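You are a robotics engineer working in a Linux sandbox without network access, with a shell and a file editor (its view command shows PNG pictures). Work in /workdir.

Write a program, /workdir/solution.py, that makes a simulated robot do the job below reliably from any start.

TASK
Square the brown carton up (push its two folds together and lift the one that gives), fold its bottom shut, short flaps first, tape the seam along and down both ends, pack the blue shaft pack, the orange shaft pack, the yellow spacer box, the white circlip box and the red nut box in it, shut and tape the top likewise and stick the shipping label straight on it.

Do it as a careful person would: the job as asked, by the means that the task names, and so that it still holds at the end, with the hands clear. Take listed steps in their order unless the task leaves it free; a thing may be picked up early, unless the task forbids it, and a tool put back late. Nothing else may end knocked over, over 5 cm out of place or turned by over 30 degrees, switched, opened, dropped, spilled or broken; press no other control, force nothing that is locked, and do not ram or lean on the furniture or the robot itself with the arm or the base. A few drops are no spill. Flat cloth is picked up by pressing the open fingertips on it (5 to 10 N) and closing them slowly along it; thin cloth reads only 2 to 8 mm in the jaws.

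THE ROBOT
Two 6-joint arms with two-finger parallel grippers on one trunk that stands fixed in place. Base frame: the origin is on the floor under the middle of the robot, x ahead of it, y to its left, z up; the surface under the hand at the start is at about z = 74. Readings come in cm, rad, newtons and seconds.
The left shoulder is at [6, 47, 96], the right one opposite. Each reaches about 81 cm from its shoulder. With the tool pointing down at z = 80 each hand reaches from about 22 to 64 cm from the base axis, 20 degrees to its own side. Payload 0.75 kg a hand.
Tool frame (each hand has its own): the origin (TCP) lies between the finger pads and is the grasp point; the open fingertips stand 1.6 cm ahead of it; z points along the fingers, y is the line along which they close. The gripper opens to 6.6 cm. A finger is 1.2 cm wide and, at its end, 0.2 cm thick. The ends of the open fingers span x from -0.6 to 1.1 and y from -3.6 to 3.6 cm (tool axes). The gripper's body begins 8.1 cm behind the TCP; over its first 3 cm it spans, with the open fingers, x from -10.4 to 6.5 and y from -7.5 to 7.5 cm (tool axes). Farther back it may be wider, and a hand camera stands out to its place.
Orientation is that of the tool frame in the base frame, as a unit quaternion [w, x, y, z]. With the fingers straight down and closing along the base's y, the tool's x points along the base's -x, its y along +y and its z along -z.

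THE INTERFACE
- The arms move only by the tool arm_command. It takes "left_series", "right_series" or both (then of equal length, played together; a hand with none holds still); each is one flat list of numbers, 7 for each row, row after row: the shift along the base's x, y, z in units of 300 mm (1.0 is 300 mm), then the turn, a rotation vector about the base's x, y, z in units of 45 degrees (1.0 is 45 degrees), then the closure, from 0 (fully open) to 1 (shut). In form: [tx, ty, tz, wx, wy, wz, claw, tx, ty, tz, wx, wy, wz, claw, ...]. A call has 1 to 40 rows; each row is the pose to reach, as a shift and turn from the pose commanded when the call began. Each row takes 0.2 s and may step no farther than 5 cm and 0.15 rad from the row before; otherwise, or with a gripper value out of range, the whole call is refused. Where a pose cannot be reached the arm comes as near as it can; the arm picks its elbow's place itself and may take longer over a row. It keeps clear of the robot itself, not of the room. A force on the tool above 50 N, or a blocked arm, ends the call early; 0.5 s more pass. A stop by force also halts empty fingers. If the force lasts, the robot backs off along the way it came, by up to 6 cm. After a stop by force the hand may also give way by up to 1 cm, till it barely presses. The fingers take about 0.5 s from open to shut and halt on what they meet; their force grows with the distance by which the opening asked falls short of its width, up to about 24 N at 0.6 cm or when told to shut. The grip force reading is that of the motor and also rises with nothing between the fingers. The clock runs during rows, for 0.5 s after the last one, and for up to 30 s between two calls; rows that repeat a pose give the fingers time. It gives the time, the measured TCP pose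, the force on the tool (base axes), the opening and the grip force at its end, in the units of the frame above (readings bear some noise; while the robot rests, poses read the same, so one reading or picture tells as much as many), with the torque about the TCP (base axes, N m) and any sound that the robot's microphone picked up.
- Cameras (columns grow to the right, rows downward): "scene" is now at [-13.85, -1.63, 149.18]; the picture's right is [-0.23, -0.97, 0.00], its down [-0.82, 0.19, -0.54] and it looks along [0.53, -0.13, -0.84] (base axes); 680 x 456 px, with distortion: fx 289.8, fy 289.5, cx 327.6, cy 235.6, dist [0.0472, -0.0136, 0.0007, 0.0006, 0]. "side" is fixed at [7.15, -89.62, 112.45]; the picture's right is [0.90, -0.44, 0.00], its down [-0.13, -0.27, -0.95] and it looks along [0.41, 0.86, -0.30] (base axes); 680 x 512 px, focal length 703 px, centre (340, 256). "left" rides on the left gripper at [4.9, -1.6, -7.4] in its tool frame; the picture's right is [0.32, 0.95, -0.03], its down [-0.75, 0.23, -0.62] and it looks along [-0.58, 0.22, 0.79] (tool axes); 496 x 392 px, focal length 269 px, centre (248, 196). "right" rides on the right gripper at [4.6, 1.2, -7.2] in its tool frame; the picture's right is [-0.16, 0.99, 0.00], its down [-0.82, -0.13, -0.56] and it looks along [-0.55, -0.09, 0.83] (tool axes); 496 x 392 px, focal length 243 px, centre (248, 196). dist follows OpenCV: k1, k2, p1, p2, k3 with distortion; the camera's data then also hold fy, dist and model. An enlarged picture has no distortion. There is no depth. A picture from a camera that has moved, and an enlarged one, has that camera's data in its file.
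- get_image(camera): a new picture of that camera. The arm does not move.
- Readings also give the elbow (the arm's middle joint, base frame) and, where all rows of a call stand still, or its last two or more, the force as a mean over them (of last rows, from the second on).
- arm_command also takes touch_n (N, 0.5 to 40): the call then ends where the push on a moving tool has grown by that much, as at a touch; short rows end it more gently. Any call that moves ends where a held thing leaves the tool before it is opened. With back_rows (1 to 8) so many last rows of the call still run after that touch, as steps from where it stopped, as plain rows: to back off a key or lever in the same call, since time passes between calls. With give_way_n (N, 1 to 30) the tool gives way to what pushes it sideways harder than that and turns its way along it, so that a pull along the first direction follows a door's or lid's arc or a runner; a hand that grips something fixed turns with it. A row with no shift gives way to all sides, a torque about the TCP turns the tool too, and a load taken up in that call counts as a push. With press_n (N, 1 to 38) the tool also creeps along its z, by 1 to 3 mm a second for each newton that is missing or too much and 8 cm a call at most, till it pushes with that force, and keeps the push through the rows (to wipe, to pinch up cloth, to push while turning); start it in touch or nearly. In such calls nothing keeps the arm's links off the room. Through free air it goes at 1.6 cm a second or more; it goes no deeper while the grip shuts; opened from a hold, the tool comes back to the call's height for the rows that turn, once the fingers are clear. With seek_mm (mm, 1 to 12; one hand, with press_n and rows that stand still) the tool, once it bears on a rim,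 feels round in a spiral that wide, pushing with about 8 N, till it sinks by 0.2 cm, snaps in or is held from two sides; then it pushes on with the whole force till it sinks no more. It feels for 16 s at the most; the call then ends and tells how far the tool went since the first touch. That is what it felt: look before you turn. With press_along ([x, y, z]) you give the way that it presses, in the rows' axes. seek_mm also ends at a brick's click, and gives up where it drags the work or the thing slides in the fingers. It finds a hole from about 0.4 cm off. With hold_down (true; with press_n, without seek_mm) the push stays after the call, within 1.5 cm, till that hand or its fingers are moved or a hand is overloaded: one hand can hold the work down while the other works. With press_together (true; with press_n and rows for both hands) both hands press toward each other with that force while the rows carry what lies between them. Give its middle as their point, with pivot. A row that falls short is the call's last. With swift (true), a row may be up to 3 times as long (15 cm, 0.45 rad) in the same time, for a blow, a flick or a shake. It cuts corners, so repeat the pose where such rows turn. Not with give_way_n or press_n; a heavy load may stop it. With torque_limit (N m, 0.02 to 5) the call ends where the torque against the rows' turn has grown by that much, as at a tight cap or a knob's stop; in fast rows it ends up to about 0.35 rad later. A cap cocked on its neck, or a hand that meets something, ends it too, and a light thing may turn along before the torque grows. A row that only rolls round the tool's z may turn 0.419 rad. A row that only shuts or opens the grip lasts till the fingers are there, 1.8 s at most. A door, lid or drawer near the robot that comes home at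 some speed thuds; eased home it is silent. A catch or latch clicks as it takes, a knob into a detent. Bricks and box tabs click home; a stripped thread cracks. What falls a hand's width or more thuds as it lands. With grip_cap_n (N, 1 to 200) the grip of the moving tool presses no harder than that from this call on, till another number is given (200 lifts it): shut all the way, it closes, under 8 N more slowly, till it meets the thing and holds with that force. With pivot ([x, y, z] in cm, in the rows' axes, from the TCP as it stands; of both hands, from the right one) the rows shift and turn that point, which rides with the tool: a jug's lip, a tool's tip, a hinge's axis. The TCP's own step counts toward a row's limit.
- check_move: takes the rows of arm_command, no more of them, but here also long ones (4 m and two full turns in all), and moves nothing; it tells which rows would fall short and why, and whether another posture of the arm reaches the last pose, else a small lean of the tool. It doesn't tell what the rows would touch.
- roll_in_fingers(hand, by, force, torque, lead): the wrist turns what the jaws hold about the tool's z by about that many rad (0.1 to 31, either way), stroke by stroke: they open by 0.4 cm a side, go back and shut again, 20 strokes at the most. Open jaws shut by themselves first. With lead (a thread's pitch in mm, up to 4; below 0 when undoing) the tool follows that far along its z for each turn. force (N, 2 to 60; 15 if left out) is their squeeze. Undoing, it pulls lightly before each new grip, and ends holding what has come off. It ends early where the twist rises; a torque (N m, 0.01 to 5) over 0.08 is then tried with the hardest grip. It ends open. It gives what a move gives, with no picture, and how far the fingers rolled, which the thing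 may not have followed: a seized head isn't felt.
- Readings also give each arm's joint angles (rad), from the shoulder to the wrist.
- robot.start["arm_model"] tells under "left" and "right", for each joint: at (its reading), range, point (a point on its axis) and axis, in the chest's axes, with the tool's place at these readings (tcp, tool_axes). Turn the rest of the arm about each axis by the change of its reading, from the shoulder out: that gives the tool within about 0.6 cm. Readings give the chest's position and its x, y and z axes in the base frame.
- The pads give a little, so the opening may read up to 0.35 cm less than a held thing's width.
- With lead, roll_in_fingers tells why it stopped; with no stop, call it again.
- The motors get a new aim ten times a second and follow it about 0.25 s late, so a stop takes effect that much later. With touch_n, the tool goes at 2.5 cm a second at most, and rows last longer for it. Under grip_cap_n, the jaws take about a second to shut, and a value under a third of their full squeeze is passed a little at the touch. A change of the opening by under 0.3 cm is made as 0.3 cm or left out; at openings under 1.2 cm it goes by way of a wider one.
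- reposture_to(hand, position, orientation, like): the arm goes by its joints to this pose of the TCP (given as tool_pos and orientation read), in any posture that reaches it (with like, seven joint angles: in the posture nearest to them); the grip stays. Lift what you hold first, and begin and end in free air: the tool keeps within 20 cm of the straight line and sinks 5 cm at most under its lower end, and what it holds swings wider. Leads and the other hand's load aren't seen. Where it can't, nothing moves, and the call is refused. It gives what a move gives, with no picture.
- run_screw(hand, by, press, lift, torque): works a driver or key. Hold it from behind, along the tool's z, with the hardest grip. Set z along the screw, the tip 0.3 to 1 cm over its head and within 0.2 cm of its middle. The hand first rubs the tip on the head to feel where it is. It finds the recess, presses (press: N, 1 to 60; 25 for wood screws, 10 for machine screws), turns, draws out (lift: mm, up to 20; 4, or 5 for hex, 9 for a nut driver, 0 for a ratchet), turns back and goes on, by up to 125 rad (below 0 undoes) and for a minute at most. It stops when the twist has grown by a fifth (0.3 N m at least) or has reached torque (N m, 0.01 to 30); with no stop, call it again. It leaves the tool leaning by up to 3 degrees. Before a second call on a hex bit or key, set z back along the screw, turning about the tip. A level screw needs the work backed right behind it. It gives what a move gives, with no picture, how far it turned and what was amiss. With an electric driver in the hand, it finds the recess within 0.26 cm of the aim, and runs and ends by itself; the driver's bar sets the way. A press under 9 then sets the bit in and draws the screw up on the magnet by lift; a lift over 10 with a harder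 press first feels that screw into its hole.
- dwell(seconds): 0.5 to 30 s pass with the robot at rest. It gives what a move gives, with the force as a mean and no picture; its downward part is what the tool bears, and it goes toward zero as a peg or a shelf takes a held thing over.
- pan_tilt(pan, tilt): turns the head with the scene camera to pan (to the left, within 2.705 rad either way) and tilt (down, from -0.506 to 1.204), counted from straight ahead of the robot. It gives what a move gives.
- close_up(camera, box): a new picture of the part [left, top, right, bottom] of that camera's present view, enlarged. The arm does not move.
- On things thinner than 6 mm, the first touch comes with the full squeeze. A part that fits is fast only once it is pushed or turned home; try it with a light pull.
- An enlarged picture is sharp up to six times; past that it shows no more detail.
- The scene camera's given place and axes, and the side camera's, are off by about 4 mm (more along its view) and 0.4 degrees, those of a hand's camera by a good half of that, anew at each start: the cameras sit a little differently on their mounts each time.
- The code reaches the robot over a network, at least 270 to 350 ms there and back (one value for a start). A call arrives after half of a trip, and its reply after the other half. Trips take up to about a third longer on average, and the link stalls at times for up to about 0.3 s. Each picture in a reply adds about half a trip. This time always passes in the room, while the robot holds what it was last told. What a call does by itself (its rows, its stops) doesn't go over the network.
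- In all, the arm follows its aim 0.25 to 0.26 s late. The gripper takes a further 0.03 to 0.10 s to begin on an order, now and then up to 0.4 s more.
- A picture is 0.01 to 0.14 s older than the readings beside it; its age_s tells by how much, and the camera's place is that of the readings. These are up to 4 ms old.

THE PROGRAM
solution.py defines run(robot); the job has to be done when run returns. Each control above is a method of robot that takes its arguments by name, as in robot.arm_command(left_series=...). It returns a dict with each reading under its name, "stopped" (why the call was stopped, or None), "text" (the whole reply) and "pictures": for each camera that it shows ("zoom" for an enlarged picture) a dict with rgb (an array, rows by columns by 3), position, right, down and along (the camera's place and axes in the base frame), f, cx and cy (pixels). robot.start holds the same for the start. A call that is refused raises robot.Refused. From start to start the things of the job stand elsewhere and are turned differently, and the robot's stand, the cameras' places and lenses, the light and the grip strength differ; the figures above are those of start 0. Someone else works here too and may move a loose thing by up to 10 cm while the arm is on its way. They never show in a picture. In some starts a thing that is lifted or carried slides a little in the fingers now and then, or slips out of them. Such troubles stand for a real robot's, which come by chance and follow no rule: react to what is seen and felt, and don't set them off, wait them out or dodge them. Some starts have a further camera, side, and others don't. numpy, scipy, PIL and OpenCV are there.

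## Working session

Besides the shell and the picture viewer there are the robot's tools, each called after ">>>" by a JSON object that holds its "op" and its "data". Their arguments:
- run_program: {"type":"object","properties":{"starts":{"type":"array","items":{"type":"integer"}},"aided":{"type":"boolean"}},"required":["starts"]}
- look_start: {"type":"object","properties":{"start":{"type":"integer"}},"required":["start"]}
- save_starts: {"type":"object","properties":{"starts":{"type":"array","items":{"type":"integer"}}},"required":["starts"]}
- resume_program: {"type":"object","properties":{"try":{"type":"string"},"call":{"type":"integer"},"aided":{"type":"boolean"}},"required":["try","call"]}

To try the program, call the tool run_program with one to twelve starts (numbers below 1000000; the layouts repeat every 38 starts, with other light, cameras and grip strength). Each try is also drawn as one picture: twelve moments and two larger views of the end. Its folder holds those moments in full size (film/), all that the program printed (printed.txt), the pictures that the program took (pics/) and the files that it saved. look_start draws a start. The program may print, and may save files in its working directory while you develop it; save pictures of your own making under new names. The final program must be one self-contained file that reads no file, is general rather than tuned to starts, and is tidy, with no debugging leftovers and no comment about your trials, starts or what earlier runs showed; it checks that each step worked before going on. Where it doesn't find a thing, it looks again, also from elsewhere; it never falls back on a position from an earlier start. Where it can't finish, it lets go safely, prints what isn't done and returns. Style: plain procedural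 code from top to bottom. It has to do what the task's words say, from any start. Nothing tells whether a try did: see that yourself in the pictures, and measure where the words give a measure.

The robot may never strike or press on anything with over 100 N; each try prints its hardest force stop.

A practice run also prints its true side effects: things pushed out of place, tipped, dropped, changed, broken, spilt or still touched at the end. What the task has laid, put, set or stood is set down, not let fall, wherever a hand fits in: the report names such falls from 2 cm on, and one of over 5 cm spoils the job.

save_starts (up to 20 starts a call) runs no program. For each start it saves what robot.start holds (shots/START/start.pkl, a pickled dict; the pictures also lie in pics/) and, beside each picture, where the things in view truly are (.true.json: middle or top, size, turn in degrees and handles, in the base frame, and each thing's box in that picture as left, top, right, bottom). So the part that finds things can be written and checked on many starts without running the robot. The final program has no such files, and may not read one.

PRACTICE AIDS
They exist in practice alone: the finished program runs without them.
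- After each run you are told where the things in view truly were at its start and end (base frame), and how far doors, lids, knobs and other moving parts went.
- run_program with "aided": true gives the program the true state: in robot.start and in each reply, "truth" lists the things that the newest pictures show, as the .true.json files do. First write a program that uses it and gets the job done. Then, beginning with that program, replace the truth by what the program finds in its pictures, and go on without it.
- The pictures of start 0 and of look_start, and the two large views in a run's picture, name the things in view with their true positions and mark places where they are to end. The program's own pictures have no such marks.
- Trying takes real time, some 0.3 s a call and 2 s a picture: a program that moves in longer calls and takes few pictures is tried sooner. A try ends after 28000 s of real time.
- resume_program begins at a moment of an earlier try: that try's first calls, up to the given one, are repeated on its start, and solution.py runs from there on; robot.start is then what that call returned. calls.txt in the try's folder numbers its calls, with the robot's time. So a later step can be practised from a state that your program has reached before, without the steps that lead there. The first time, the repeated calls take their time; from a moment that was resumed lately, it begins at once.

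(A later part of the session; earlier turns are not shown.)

```bash
cd /workdir && ls runs | tail -30 && cat prog/i_take.py
```

```text
130_start170
131_start170
132_start170
133_start170
134_start181
134_start182
134_start183
134_start184
134_start185
134_start186
134_start187
134_start188
134_start189
134_start190
134_start196
134_start202
135_start182
136_start206
136_start208
136_start210
136_start214
136_start215
136_start216
136_start218
136_start271828
136_start31415
136_start4717
136_start500012
136_start987661
dry26.pkl
# ------------------------------------------------------------------ taking things and setting them down

GUN_GRIP, GUN_ROLLER, GUN_HANDLE = np.array([-3.3, -1.7, -1.4]), np.array([14.5, -5.15, 0.0]), 2.4
GUN_SLANT = 38   # leaning so, the fingers lie along enough of the handle to hold it against the roller's push
GUN_SLANTS, GUN_SWIVELS = range(GUN_SLANT, -15, -6), (0, 7, -7)
LIKELY_WEIGHTS = {**dict.fromkeys(PACKS, 5.5), **dict(zip(BOXES, (3.0, 1.6, 3.0))), GUN: 3.5, LABEL: 0.0}


def check_unmoved(hand, name):
    """Looks at a thing from the hand that is about to take it. Where two sightings differ by little, their mean is taken."""
    before, view = things[name][0], look(hand)
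    if not (confirmed(name, view) or confirmed(name, look_closely(corners_of(*things[name]), 5))):
        spotted(name, view, 0.8)
        raise Trouble(f"the {name} was moved")
    middle, axes, half = things[name]
    if length(middle - before) < 0.9:
        note_place(name, ((middle + before) / 2, axes, half))


def come_around(hand, name, route):
    """Takes a hand through the first two poses of route() to a thing, and watches on the way that this stays where it is."""
    travel(hand, route())
    for last in (False, True):
        check_unmoved(hand, name)
        move(**{hand: route()[1:2]})
        as_seen = things[name]
        if last or confirmed(name, look(hand)):
            return note_place(name, as_seen)
        note("NEAR", name)  # dev
        move(**{hand: route()[:1]})


def gripped(hand, name):
    width = GUN_HANDLE if name == GUN else 2 * things[name][2][1]
    return -1.0 < reading(hand, "width") - width < 1.4


def balls_of(blocks):
    """Rows of x, y, z and radius of balls that fill the blocks."""
    return np.array([[*(middle + way * axes[:, 0]), length(half[1:])] for middle, axes, half in blocks
                     for way in np.linspace(-1, 1, int(half[0] / half[1]) + 1) * (half[0] - half[1])])


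def note_grip(hand, name, frame):
    """Notes that a hand holds a thing whose middle and axes are now as the frame gives them."""
    (tip, fingers), (middle, axes) = pose_now(hand), frame[:2]
    balls = balls_of(gun_blocks(middle, axes) if name == GUN else [(middle, axes, things[name][2])])
    balls[:, :3] = (balls[:, :3] - tip) @ fingers
    arms[hand].update({"holds": name, "grip": ((tip - middle) @ axes, axes.T @ fingers), "load": balls, "weight": world["weights"][name],
                       "weight point": (middle - tip) @ fingers, "working point": (middle + axes @ GUN_ROLLER * (name == GUN) - tip) @ fingers})
    solids.pop(name, None)


def squeeze(hand, name):
    """Shuts the jaws as hard as a thing needs it. The grip for a heavy box would dent a light one."""
    set_jaws(0, [hand], float(np.clip(3.3 * world["weights"][name], 8, 17)) if name in BOXES else 20 if name in PACKS else 200)


def close_on(hand, name):
    """Shuts the jaws on a thing, which squares itself up between them."""
    if held_up_by(hand) > 0.8:
        raise Trouble(f"the fingers do not get round the {name}")
    squeeze(hand, name)
    show("grip " + name, [hand])  # dev
    if not gripped(hand, name):
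        raise Trouble(f"the {name} is not in the jaws")
    (tip, fingers), (middle, axes, _) = pose_now(hand), things[name]
    squared = matrix_of(np.cross(axes[:, 1], fingers[:, 1]) * np.sign(axes[:, 1] @ fingers[:, 1])) @ axes
    offset = (tip - middle) @ axes * [1, 0, 1] + GUN_GRIP * Y * (name == GUN)
    note_grip(hand, name, (tip - squared @ offset, squared))
    things[name], arms[hand]["first grip"] = lying_under(name, carried_frame(hand)), arms[hand]["grip"]


def reach_round(hand, name, route):
    """Brings the open jaws round a thing. route() gives the poses that lead there, from where the thing was last seen."""
    come_around(hand, name, lambda: route() + [(route()[-1][0] + 5 * Z, *route()[-1][1:])])
    move(step=0.7, hold=1, **{hand: route()[2:]})


def rise(hand, up):
    """Raises a hand slowly and gives the height at which it comes to rest."""
    move(step=0.5, hold=2, **{hand: [shifted(hand, up * Z)]})
    return reading(hand, "tool_pos")[2]


def weigh(hand, name, sag):
    """Notes a box as heavier, and grips it harder, if the hand has come to rest lower with it than without it."""
    levers = point_rates(hand, arms[hand]["joints"][None], np.zeros(3))[1][0, 2]
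    give = (levers ** 2 * (1 + LOAD_FRICTION) / JOINT_STIFFNESS).sum() / 100
    arms[hand]["weight"] = world["weights"][name] = arms[hand]["weight"] + np.clip(0.75 * sag / give, 0, 0.75 * LIKELY_WEIGHTS[name])
    note("weighed", name, sag / give, world["weights"][name])  # dev
    squeeze(hand, name)


def take(hand, name, route):
    """Grips a thing and lifts it."""
    def lift(up):
        height = rise(hand, up)
        show("trial" if up == 2 else "lifted", [hand])  # dev
        if held_up_by(hand) < -1.2:
            spare = strength_to_spare(hand, *pose_now(hand), arms[hand]["weight"])
            world["weights"][name] += 0.8 + np.clip(spare / 7, 0, 0.8 if name in PACKS else 2)
            move(step=0.5, **{hand: [on_table]})
            raise Trouble(f"the {name} is too heavy at this reach")
        return height

    reach_round(hand, name, route)
    heights_when_empty = [rise(hand, up) for up in (2, -2) if name in BOXES]
    close_on(hand, name)
    on_table = pose_sent(hand)
    height = lift(2)
    if name in BOXES:
        weigh(hand, name, heights_when_empty[0] - height)
    lift(8 if name == GUN else 3)
    if not gripped(hand, name):
        raise Trouble(f"the {name} has slipped out")


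def holding_at(hand, frame):
    """The pose that brings what a hand holds to this middle and these axes."""
    return in_frame(frame, *arms[hand]["grip"], arms[hand]["opening"])


def carried_frame(hand):
    (tip, fingers), (offset, grip) = pose_now(hand), arms[hand]["grip"]
    return tip - fingers @ grip.T @ offset, fingers @ grip.T


def lying_under(name, frame):
    """A thing as it would lie on the table right under this middle and these axes."""
    return frame[0] * FLAT + things[name][0][2] * Z, turn(Z, yaw_of(frame[1][:, 0])), things[name][2]


def see_in_hand(hand):
    """Corrects the noted grip by a picture, since a thing may slide or swing between the pads."""
    name, (middle, axes), grip = arms[hand]["holds"], carried_frame(hand), arms[hand]["grip"][0]
    if not gripped(hand, name):
        raise Trouble(f"the {name} has slipped out")

    def block(numbers):
        turned = axes @ matrix_of(np.radians(numbers[3:]))
        return middle + axes @ (grip + numbers[:3]) - turned @ grip, turned, things[name][2]

    def shape(numbers):
        return looks_of(name, block(numbers))[0]

    guesses = [np.array([0, 0, 0, 0, swing, 0]) for swing in (0, 6, -6, 12, -12, 18, -18, 25, -25, 33, -33)]
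    view = look_closely(np.vstack(shape(guesses[0])), 5)
    hidden = hidden_part(view, as_parts(solids[CARTON]) if middle[2] < things[CARTON][0][2] + 5 else ())
    numbers, agreement, seen = best_fit(view, name.split()[0], hidden, shape, guesses, [0.5, 0.1, 0.4, 2, 8, 4 if name == GUN else 0.5])
    dev_view("held", view, parts=shape(numbers)); note("in hand", name, numbers, agreement, seen, dev_off(name, block(numbers)))  # dev
    if agreement > 0.65 and seen > 0.25:
        note_grip(hand, name, block(numbers))


def put_down(hand, block):
    """Sets what a hand holds on the table, to lie like this block. The table rights a gun that has tilted in the jaws."""
    if arms[hand]["holds"] == GUN:
        arms[hand]["grip"] = arms[hand]["first grip"]
    route = [holding_at(hand, (block[0] + up * Z, block[1])) for up in (10 if arms[hand]["holds"] == GUN else 5, 3, 1, 0.5, 0)]
    travel(hand, route)
    move(step=1, **{hand: route[1:2]})
    for pose in route[2:]:
        move(step=0.5, hold=1, **{hand: [pose]})
        note("lowered", held_up_by(hand))  # dev
        if held_up_by(hand) > 0.6:
            break
    leave(hand, block)


def leave(hand, block):
    note_place(arms[hand]["holds"], block)
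    release(hand, FULL_OPENING)
    withdraw(hand, 7)


def release(hand, opening):
    let_go_of_load(hand)
    move(hold=1, **{hand: [pose_sent(hand)]})
    set_jaws(opening, [hand])
```

```bash
cd /workdir && cat prog/l_pack.py && cat exp/probe.py
```

```text
# ------------------------------------------------------------------ packing

FLOOR = BOARD / 2 - HINGE_HEIGHTS[1]
# Where things go in the carton, as u, w and the height that they rest on: the packs side by side, the boxes in a row on them.
PACK_SLOTS = [(0, across, FLOOR) for across in (2.5, -2.5)]
BOX_SLOTS = [(way, 0, FLOOR + 2.8) for way in (8.8, -8.2, 0.3)]
BOX_CORNER = np.array([28.0, 32.0])   # boxes that are in the way go as near to here as they can
# Ways to take a pack or box, the easiest first: from which end, and how far the hand leans along it and across it.
MOVING_GRIPS = sorted(itertools.product((0, 180), range(-32, 57, 8), (0, 7, -7, 13, -13, 20, -20, 26, -26)),
                      key=lambda grip: abs(grip[1]) + 3 * abs(grip[2]))
LIFTING_GRIPS = [grip for grip in MOVING_GRIPS if grip[1] <= 32]
DRAWING_GRIPS = sorted(itertools.product((0, 180), range(-12, 49, 12), (0, 9, -9, 18, -18, 25, -25, 31, -31, 34, -34)),
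                       key=lambda grip: abs(grip[1] - 13) + 3 * abs(grip[2]))


def splay_flaps():
    """Bends the upper flaps outward to give a hand room between them."""
    see_standing()
    bend_flaps_outward(X, -Y)
    for hand in HANDS:
        park(hand)
    see_standing(SPREAD, (SPREAD[0], *OPEN[1:]))
    if max(world["upper flaps"][::2]) > -4:
        raise Trouble("the flaps do not stay apart")


@functools.cache
def leaning_fingers(end, slant, sideways):
    return turn(Z, end) @ turn(X, sideways) @ tool(lean(X, slant), x=-X)


def around(block, end, slant, sideways, back=0.0, offset=0.0, play=1.8):
    """A pose with a finger on each side of a pack or box. The hand leans by slant along it and by sideways across it."""
    half = block[2]
    opening = min(2 * half[1] + play, FULL_OPENING)
    fingers = leaning_fingers(end, slant, sideways)
    lowest = 0.55 + (opening / 2 - 0.6) * abs(cos_sin(sideways)[1]) + 0.6 * abs(cos_sin(slant)[1])
    depth = 0.4 + min(half[2] - lowest, 0.8)
    return in_frame(block, [offset, 0, 0.4] - (depth / fingers[2, 2] + back) * fingers[:, 2], fingers, opening)


def route_around(block, grip, offset=0.0):
    return [around(block, *grip, back, offset, play) for back, play in ((10, 1.8), (3.5, 1.8), (0, 1.8), (0, 0.8))]


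def weight_to_allow(name):
    """A box may weigh nearly as much as a pack."""
    return max(world["weights"][name], 4.3)


def likely_grips(hand, name, block, grips, offset, weight, margin=0.08, least=0.0):
    """Those of the grips that a hand has the reach, the strength and the room for."""
    fingers = block[1] @ np.array([leaning_fingers(*grip) for grip in grips])
    tips = block[0] + offset * block[1][:, 0] + 0.4 * Z - fingers[:, :, 2] / fingers[:, 2:, 2] / 2
    joints = postures_for(hand, tips, fingers)
    fit = (joint_margin(joints).max(1) > margin) & (strength_to_spare(hand, tips, fingers, weight) > 0.3)
    if fit.any():
        fit[fit] = clearance(hand, joints[fit, 0], 2 * block[2][1] + 1, (name, "table", *HANDS)) > least
    return list(itertools.compress(grips, fit))


def room_to_grip(hand, name, block, grip):
    """How much room a hand has to take a pack or box that lies like this block."""
    return room_along(hand, route_around(block, grip) + [around((block[0] + 5 * Z, *block[1:]), *grip)], (name, "table", *HANDS))


def route_into(hand, name, slot, slant, pitch, carried_at, opening):
    """Poses that lower a thing, whose middle is at carried_at in the tool's axes, into a slot. The hand leans to the carton's middle."""
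    inward, half = SIDE[hand] * X, things[name][2]
    fingers = turn(X, 4.6 * slot[1]) @ tool(lean(inward, slant), x=-inward)
    return [on_carton(slot + (half[2] + 0.3 + 0.1 * abs(slot[1]) + up) * Z - fingers @ carried_at, fingers, opening)
            for up in (15 - slot[2] + half[0] * abs(cos_sin(pitch)[1]), 2, 0)]


def room_to_lower(hand, name, slot, slant, pitch):
    return room_along(hand, route_into(hand, name, slot, slant, pitch, -0.8 * Z, 2 * things[name][2][1] + 1), ("table", *HANDS))


def packing_plan(name, block, slots, reserve=0.0):
    """The best hand, grip, slot and slant in the carton for a thing that lies like this block, or None."""
    @functools.cache
    def room_at_table(hand, grip):
        return room_to_grip(hand, name, block, grip)

    def awkwardness(hand, grip, slot, slant):
        roll = 4.6 * slot[1] * SIDE[hand] - grip[2]
        return abs(grip[1]) + 3 * abs(grip[2]) + abs(roll) + 5 * abs(slant - grip[1]) + 40 * slots.index(slot) * (name in BOXES)

    grips, room_in_carton = upright(LIFTING_GRIPS, 13 if name in PACKS else 7), functools.cache(room_to_lower)
    plans = sorted(((hand, grip, slot, grip[1] + pitch) for hand in HANDS
                    for grip in likely_grips(hand, name, block, grips, 0, weight_to_allow(name) + 0.4 * reserve)
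                    for slot in slots for pitch in (0, 4, -8, 8, -16)), key=lambda plan: awkwardness(*plan))
    for least, least_inside in ((1.0, 0.3), (0.2 + 0.7 * reserve, 0.35 * reserve - 0.1), (0.2 + 0.7 * reserve, 1.45 * reserve - 1.2)):
        for hand, grip, slot, slant in plans:
            if room_at_table(hand, grip) > least and room_in_carton(hand, name, slot, slant, slant - grip[1]) > least_inside:
                return hand, grip, slot, slant
    return None


def clear_of_carton(block):
    return gap_to(outline_of(block), [things[CARTON]]).min() > 1.2


def can_be_packed(name, block, slots, reserve):
    """Whether a thing that lies like this block could be packed. A carton that was taken aside counts as brought back."""
    if not stands_at(world["taping place"]):
        return packing_plan(name, block, slots, reserve)
    with carton_imagined(world["packing place"], world["upper flaps"], SHUT):
        return clear_of_carton(block) and packing_plan(name, block, slots, reserve)


def drawn(block, offset, swing, pull, lift=0.0):
    """Where a pack that is held at an offset from its middle lies, when it is swung round its other end, pulled and lifted."""
    (middle, axes, half), end = block, np.sign(offset)
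    turned = axes @ turn(Z, swing) @ turn(Y, -end * np.degrees(lift / (2 * half[0])))
    return middle + end * ((half[0] + pull) * turned[:, 0] - half[0] * axes[:, 0]), turned, half


def stages_of(name, draws):
    """How a pack lies before and after each stroke (swing, pull) of the draws (hand, offset, strokes)."""
    stages = [things[name]]
    for _, offset, strokes in draws:
        for stroke in strokes:
            stages.append(drawn(stages[-1], offset, *stroke))
    return stages


def drawing_route(name, draw, grip):
    """Poses that take a pack near one end, draw it over the table and leave it. In leaning fingers it stands on an edge, and rolls off it."""
    offset, stages, tilt = draw[1], stages_of(name, [draw]), leaning_fingers(*grip)[1, 2]
    middle, axes, half = stages[-1]
    before_rolling = (middle - 3.5 * tilt * abs(tilt) * axes[:, 1] + (0.2 + 3.5 * tilt ** 2) * Z, axes, half)
    return (route_around(stages[0], grip, offset) + [around(drawn(block, offset, 0, 0, 1.3), *grip, 0, offset, 0.8) for block in stages]
            + [around(before_rolling, *grip, back, offset, 0.8) for back in (0, 0.3, 6)])


def trips(before, after, offset):
    """Whether the end of a pack that lies on the table would be pushed against the mat's edge."""
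    gaps = [gap_to(middle - np.sign(offset) * half[0] * axes[:, 0], [world["mat"]]) for middle, axes, half in (before, after)]
    return gaps[0] > -2 and gaps[1] < min(gaps[0], 2)


def upright(grips, most):
    """Those of the grips that lean across the thing by no more than this."""
    return [grip for grip in grips if abs(grip[2]) <= most]


def search_draws(name, slots, careful, least):
    """Searches for draws that bring a pack to where it can be lifted. Gives them and the grip for the first, or None.

    A careful plan leans the hand little, and leaves its later draws a reserve, as a pack does not end just where it is drawn to.
    """
    def gaps(block):
        return gaps_to(outline_of(block), all_but(name)).min(1)

    def offer(effort, block, grips, draws):
        way_to_go = min(length((block[0] - shoulder(hand)) * FLAT) for hand in HANDS)
        if grips:
            heapq.heappush(queue, (effort + way_to_go, draws, effort, block, grips))

    def offer_new_draws(effort, block, draws):
        for hand, share in itertools.product(HANDS, (0.88, -0.88, 0.6, -0.6) if name in PACKS else (0.6, -0.6)):
            offer(effort + 18 - 12 * abs(share), block, upright(DRAWING_GRIPS, 25 if careful else 90), draws + [(hand, share * block[2][0], ())])

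    @functools.cache
    def best_grip(draw):
        return most_room(draw[0], first_grips[draw], lambda *grip: drawing_route(name, draw, grip), (name, "table", *HANDS), 0.3)

    first_gaps, first_grips, queue, seen = gaps(things[name]) - 0.4, {}, [], set()
    offer_new_draws(0, things[name], [])
    while queue and len(seen) < 12000:
        _, draws, effort, block, grips = heapq.heappop(queue)
        hand, offset, strokes = draws[-1]
        state = (hand, offset, not strokes, *np.round(block[0] / 2), round(yaw_of(block[1][:, 0]) / 8))
        if state in seen or (gaps(block) < np.minimum(1.6 if draws[1:] and careful else 0.8, first_gaps)).any():
            continue
        if draws[1:] and best_grip(draws[0])[0] < least:
            continue
        seen.add(state)
        grips = likely_grips(hand, name, block, grips, offset, 0, 0.14 if draws[1:] and careful else 0.04, 0 if draws[1:] else least + 0.4)
        if not grips:
            continue
        first_grips.setdefault(draws[0], grips)
        for swing, pull in ((8, 0), (-8, 0), (0, 3), (0, -3)):
            after = drawn(block, offset, swing, pull)
            if gap_to(after[0], [world["table top"]]) < -5 and (pull >= 0 or not trips(block, after, offset)):
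                offer(effort + 1 + 2 * (pull < 0), after, upright(grips, 90 if pull >= 0 else 18 if careful else 25),
                      draws[:-1] + [(hand, offset, (*strokes, (swing, pull)))])
        if strokes:
            offer_new_draws(effort + abs(grips[0][2]) / 6, block, draws)
            if can_be_packed(name, block, slots, 1.0) and best_grip(draws[0])[0] > least:
                note("search", len(seen), len(draws))  # dev
                return draws, best_grip(draws[0])[1]
    note("search", len(seen), "failed")  # dev
    return None


def drawing_plan(name, slots, careful):
    return search_draws(name, slots, careful, -0.4) or (None if careful else search_draws(name, slots, careful, -1.0))


def plan_without_boxes(name, slots, careful):
    boxes = {box: solids.pop(box) for box in BOXES if box in solids}
    plan = drawing_plan(name, slots, careful)
    solids.update(boxes)
    return plan


def cleared_drawing_plan(name, slots, careful):
    """Moves the boxes off the way that a thing is best drawn along, and gives the plan for drawing it."""
    plan = plan_without_boxes(name, slots, careful)
    for margin in (3, 9) if plan else ():
        clear_boxes([(middle, axes, half + margin) for middle, axes, half in stages_of(name, plan[0])], 1)
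        if among_boxes := drawing_plan(name, slots, careful):
            return among_boxes
    return None


def draw_nearer(name, draws, grip):
    """A pack is too heavy to lift at arm's length, so it is first drawn nearer by one end."""
    hand = draws[0][0]
    note("draw", name, hand, draws[0][1], "".join({8: "L", -8: "R", 3: "p", -3: "X"}[sum(s)] for s in draws[0][2]), grip)  # dev
    park(OTHER[hand])
    come_around(hand, name, lambda: drawing_route(name, draws[0], grip))
    route = drawing_route(name, draws[0], grip)
    move(step=0.9, hold=1, **{hand: route[2:4]})
    squeeze(hand, name)
    show("end grip", [hand])  # dev
    if not gripped(hand, name):
        raise Trouble(f"the {name} is not in the jaws")
    move(step=0.4, hold=1, push={hand: world["weights"][name] / 2 * Z}, **{hand: [(*route[4][:2], 0)]})
    move(step=0.8, swing=3, **{hand: [(*pose[:2], 0) for pose in route[5:-3]]})
    show("drawn", [hand])  # dev
    move(step=0.4, push={hand: 0 * Z}, **{hand: [(*route[-3][:2], 0)]})
    move(hold=3, **{hand: [(*route[-2][:2], 5.5)]})
    move(**{hand: [(*route[-1][:2], 5.5)]})
    note_place(name, stages_of(name, draws[:1])[-1])
    note("expected", things[name][0], yaw_of(things[name][1][:, 0]))  # dev
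    if not confirmed(name, look(hand)):
        park(hand)
        find(name)


def raking_route(name, side, share, yaw, angle, beyond):
    """Poses that hook the shut fingers over a thing's top edge on one side, and draw it back, though not against the mat's edge."""
    (middle, axes, half), away = things[name], heading(yaw)
    fingers, spot = tool(lean(away, angle), x=-Z), half * share * heading(side + 90)
    tip = spot + half * (heading(side) + Z) + beyond * (away - 0.33 * Z) - 0.6 * fingers[:, 0]
    pull = np.clip(abs(gap_to(middle + axes @ (spot - half * heading(side)), [world["mat"]])), 1.5, 4)
    return [in_frame(things[name], tip - back * away + up * Z, fingers, 0) for back, up in ((4, 7), (0, 2), (0, 0), (pull, 0), (pull, 5))]


def raking_plan(name):
    """The hand, and the numbers for the raking route, with which a thing is raked onto free table; or None."""
    middle, axes, half = things[name]
    spots = list(itertools.product((90, 270), (0.8, -0.8, 0.92, -0.92))) * (name in PACKS) + [(side, 0) for side in (0, 90, 180, 270)]
    for beyond, angle, swivel, hand, (side, share) in itertools.product((1, 0.6), (54, 61, 48), (0, 8, -8, 16, -16), HANDS, spots):
        yaw = swivel + yaw_of((middle - shoulder(hand)) @ axes + half * share * heading(side + 90))
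        route = raking_route(name, side, share, yaw, angle, beyond)
        raked_part = (route[3][0] * FLAT + middle * Z - 3 * axes @ heading(yaw), axes, np.minimum(half, 4))
        if heading(yaw) @ heading(side) > 0.75 and gap_to_others(name, raked_part) > 0.3 and room_along(hand, route, (name, "table", *HANDS)) > -0.3:
            return hand, (side, share, yaw, angle, beyond)
    return None


def rake_nearer(name):
    """What lies too far off to be gripped is raked a little nearer."""
    plan = raking_plan(name)
    note("rake", name, plan)  # dev
    if not plan:
        raise Trouble(f"the {name} is out of reach")
    hand, way = plan
    park(OTHER[hand])
    come_around(hand, name, lambda: raking_route(name, *way))
    route = raking_route(name, *way)
    move(step=0.5, **{hand: route[2:3]})
    exert(**{hand: -10 * Z})
    move(step=0.3, **{hand: route[3:4]})
    exert(**{hand: 0 * Z})
    move(**{hand: route[4:]})
    park(hand)
    find(name)


def moving_plan(name, suits):
    """The hand, grip and block with which a box gets to a free spot that suits(block), near to the left arm, or None."""
    def with_fingers(block):
        return (*block[:2], block[2] + 1.6 * Y)

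    def awkwardness(hand, grip):
        lack = -min(strength_to_spare(hand, *around(things[name], *grip)[:2], weight_to_allow(name) + 1.5), 0)
        return abs(grip[1]) + 3 * abs(grip[2]) + 3 * min(lack, 15)

    middle, _, half = things[name]
    others = [with_fingers(things[box]) for box in BOXES if box != name and box in solids]
    spots = np.array(sorted(itertools.product(range(22, 60), range(-10, 51), [middle[2]]), key=lambda spot: length(spot[:2] - BOX_CORNER)))
    spots = spots[(gap_to(spots, [world["table top"]]) < -3.2) & (gap_to(spots, all_but(name)) > 4.5)]
    rooms = {hand: {grip: room_to_grip(hand, name, things[name], grip) for grip in sorted(MOVING_GRIPS, key=functools.partial(awkwardness, hand))}
             for hand in HANDS}
    for least, hand in itertools.product((0.5, 0, -0.4, -0.7, -1), HANDS):
        grips = {}
        for grip in (grip for grip, room in rooms[hand].items() if room > least):
            grips.setdefault((*grip[:2], 0), grip)
        for spot, yaw in itertools.product(spots if grips else (), (90, -90, 60, -120, 120, -60, 0, 180)):
            goal = (spot, turn(Z, yaw), half)
            if gap_to(outline_of(goal), others).min() > 1 and gap_to_others(name, with_fingers(goal)) > 1 and suits(goal):
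                for squared in likely_grips(hand, name, goal, list(grips), 0, 0):
                    if room_to_grip(hand, name, goal, squared) > 0.7:
                        return hand, grips[squared], goal
    return None


def shifting_plan(name, hand, grip):
    """The shortest free shift of a box to where the hand need not lean across it, or None."""
    block, squared = things[name], (*grip[:2], 0)
    least_gaps = np.minimum(gaps_to(outline_of(block), all_but(name)).min(1) - 0.3, 0.8)
    least_room = min(room_to_grip(hand, name, block, grip) - 0.3, 0.3)
    for far, yaw in itertools.product(range(2, 21), range(0, 360, 15)):
        stages = [(block[0] + way * heading(yaw), *block[1:]) for way in np.linspace(1, far, far // 2 + 1)]
        if (gap_to(stages[-1][0], [world["table top"]]) < -4 and likely_grips(hand, name, stages[-1], [squared], 0, world["weights"][name])
                and (gaps_to([outline_of(stage) for stage in stages], all_but(name)).min(1) > least_gaps).all()
                and room_to_grip(hand, name, stages[-1], squared) > 0.9
                and all(room_to_grip(hand, name, stage, grip) > least_room for stage in stages)):
            return far * heading(yaw)
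    return None


def shift_box(name, hand, grip, shift):
    """Shifts a box just above the table, so that it cannot fall."""
    reach_round(hand, name, lambda: route_around(things[name], grip))
    close_on(hand, name)
    move(step=0.6, **{hand: [shifted(hand, way) for way in (0.5 * Z, shift + 0.5 * Z, shift)]})
    show("shifted", [hand])  # dev
    leave(hand, (things[name][0] + shift, *things[name][1:]))
    park(hand)
    if not confirmed(name, look_closely(corners_of(*things[name]), 5)):
        raise Trouble(f"the {name} has not come along")


def move_aside(name, hand, grip, goal):
    """Carries a box to the goal. From fingers that lean across it, it drops easily; these only shift it to where it can be gripped squarely."""
    note("aside", name, hand, grip, things[name][0], goal[0], yaw_of(goal[1][:, 0]))  # dev
    if abs(grip[2]) > 7 and (shift := shifting_plan(name, hand, grip)) is not None:
        note("SHIFT", shift)  # dev
        shift_box(name, hand, grip, shift)
        grip = (*grip[:2], 0)
    if abs(grip[2]) > 7: note("NOSHIFT")  # dev
    take(hand, name, lambda: route_around(things[name], grip))
    put_down(hand, goal)
    park(hand)


def well_placed(name, zones, margin, block):
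    """Whether a box would be out of the zones, and could be taken while the carton stands open at the packing place."""
    if gap_to(outline_of(block), zones).min() < margin:
        return False
    with carton_imagined(world["packing place"], SPREAD, SHUT):
        return any(room_to_grip("left", name, block, grip) > 0.8 for grip in likely_grips("left", name, block, MOVING_GRIPS, 0, 0))


def clear_boxes(zones, rounds):
    """Moves the boxes out of the zones. From the second round on, all are moved closer together to make room."""
    boxes = sorted((name for name in BOXES if name in solids), key=lambda name: length(find(name)[0][:2] - BOX_CORNER))
    for k, name in enumerate(boxes * rounds):
        misplaced = [box for box in boxes if not well_placed(box, zones, 0, things[box])]
        if name in misplaced or (misplaced and k >= len(boxes)):
            plan = moving_plan(name, functools.partial(well_placed, name, zones, 0.7))
            if plan and (name in misplaced or length(plan[2][0] - things[name][0]) > 1.2):
                move_aside(name, *plan)


def make_room():
    """Moves the boxes away from where the carton is going to be handled."""
    middle, axes, _ = find(CARTON)
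    needed = [(middle - 24 * axes[:, 0], axes, np.array([4.0, 3.0, 9.0])), (middle - 22 * axes[:, 0], axes, np.array([3.5, 13.5, 9.0])),
              (*standing_frame(*world["packing place"]), CARTON_HALF + [2, 2, 20])]
    clear_boxes(needed, 3)
    if any(gap_to(outline_of(things[name]), needed).min() < -1 for name in BOXES):
        raise Trouble("a box is in the carton's way")


def shift_carton(place):
    note("CARTON", place)  # dev
    carry_by_flaps(place)
    for hand in HANDS:
        park(hand)


def bring_nearer(name, slots):
    """Takes one step toward having a thing where it can be packed. If the carton is in the way, it is taken aside meanwhile."""
    aside = stands_at(world["taping place"])
    if aside and can_be_packed(name, things[name], slots, 0.3):
        return shift_carton(world["packing place"])
    if name in BOXES and (detour := moving_plan(name, lambda block: can_be_packed(name, block, slots, 0))):
        return move_aside(name, *detour)
    if drawing := cleared_drawing_plan(name, slots, True):
        return draw_nearer(name, *drawing)
    with carton_imagined(world["taping place"], world["upper flaps"], SHUT):
        more_room_aside = not aside and clear_of_carton(things[name]) and plan_without_boxes(name, slots, True)
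    if more_room_aside:
        return shift_carton(world["taping place"])
    if drawing := cleared_drawing_plan(name, slots, False):
        return draw_nearer(name, *drawing)
    return rake_nearer(name)


def slipped_in(name, slots):
    """Looks whether a thing that has left the fingers over the carton lies in it. If so, it is noted as packed."""
    (middle, axes, half), carton = things[name], things[CARTON]
    if gap_to(middle, [carton]) > 0:
        return False
    slot = min(slots, key=lambda slot: length(carton[0] + carton[1] @ slot - middle))
    start = middle * FLAT + (carton[0][2] + slot[2] + half[2]) * Z
    for hand in HANDS:
        if view := peek(hand, start):
            _, agreement, seen = best_fit(view, name.split()[0], hidden_part(view), lambda n: as_parts([(start + n[:3], axes @ turn(Z, n[3]), half)]),
                                          [[0, 0, 0, yaw] for yaw in (0, 15, -15)], [1.5, 1.5, 0.3, 10], 0.4)
            dev_view("slipped", view); note("slipped in", name, agreement, seen)  # dev
            park(hand)
            if agreement > 0.55 and seen > 0.3:
                world["packed"][name] = slot
                del solids[name]
                return True
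    return False


def put_in(name, slots, hand, grip, slot, slant):
    """Carries a thing into its slot. If it swings in the jaws on the way, it goes to the free slot where it comes down flattest."""
    def route():
        return route_into(hand, name, slot, slant, slant - held_at, arms[hand]["weight point"], 0)

    ways_in = [way for way in itertools.product(slots, range(-32, 49, 4)) if room_to_lower(hand, name, *way, 0) > 0.2] + [(slot, slant)]
    held_at = grip[1]
    park(OTHER[hand])
    take(hand, name, lambda: route_around(things[name], grip))
    try:
        travel(hand, route())
    except Trouble:
        if name in PACKS and gripped(hand, name):   # the arm could not raise it
            world["weights"][name] += 0.8
        raise
    see_in_hand(hand)
    held_at = np.degrees(np.arctan2(*-arms[hand]["grip"][1][2, ::2]))
    if abs(held_at - grip[1]) > 12:
        slot, slant = min(ways_in, key=lambda way: abs(way[1] - held_at))
        note("SWUNG", held_at, slot, slant)  # dev
        travel(hand, route())
    see_standing()
    above, nearly, down = route()
    move(step=1, hold=1, **{hand: [above, nearly]})
    move(step=0.4, hold=1, **{hand: [down]})
    show("down", [hand]); dev_inside(hand)  # dev
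    if held_up_by(hand) > (1.4 if name in PACKS else 0.9) or not gripped(hand, name):
        raise Trouble(f"the {name} does not get down into the carton")
    width, from_neighbour = float(reading(hand, "width")), 0.18 * slot[1] * things[CARTON][1][:, 1]
    release(hand, min(width + 0.4, FULL_OPENING))
    world["packed"][name] = slot
    move(step=0.15, hold=1, **{hand: [shifted(hand, from_neighbour, min(width + 1.2, FULL_OPENING))]})
    move(step=1.2, **{hand: [(*above[:2], arms[hand]["opening"])]})
    dev_inside(hand)  # dev
    park(hand)


def pack(name):
    """Puts a pack or box into the carton, after bringing it to where a hand can lift it."""
    slots = [slot for slot in (PACK_SLOTS if name in PACKS else BOX_SLOTS) if slot not in world["packed"].values()]
    see_standing()
    if name in world["packed"] or slipped_in(name, slots):
        return None
    find(name)
    for _ in range(12):
        if plan := packing_plan(name, things[name], slots):
            note("plan", name, plan)  # dev
            return put_in(name, slots, *plan)
        bring_nearer(name, slots)
    raise Trouble(f"no hand can bring the {name} to the carton")
def run(robot):
    s = robot.start
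    for h in ("left", "right"): print(h, *[s[f"{h}_{k}"] for k in ("tool_pos", "joint angles", "wrist_force", "wrist_torque", "width")])
    print(s["stopped"])
    for cam in ("scene", "right", "left"):
        r = robot.get_image(camera=cam)
    robot.close_up(camera="scene", box=[200, 120, 460, 294])
```

```bash
cd /workdir && for s in 215 31415 271828; do echo == $s; ls runs/136_start$s; cat runs/136_start$s/printed.txt | head; wc -l runs/136_start$s/calls.txt; done; head -5 runs/136_start215/calls.txt | cut -c1-250; grep -n "grip_cap" runs/136_start215/calls.txt | head -3 | cut -c1-250
```

```text
== 215
calls.txt
film
film.png
pics
printed.txt
solution.py
794 runs/136_start215/calls.txt
== 31415
calls.txt
film
film.png
pics
printed.txt
solution.py
675 runs/136_start31415/calls.txt
== 271828
calls.txt
film
film.png
pics
printed.txt
solution.py
617 runs/136_start271828/calls.txt
1 1.0 s reposture_to
2 2.2 s reposture_to
3 6.2 s arm_command
4 10.4 s arm_command
5 11.8 s pan_tilt
```

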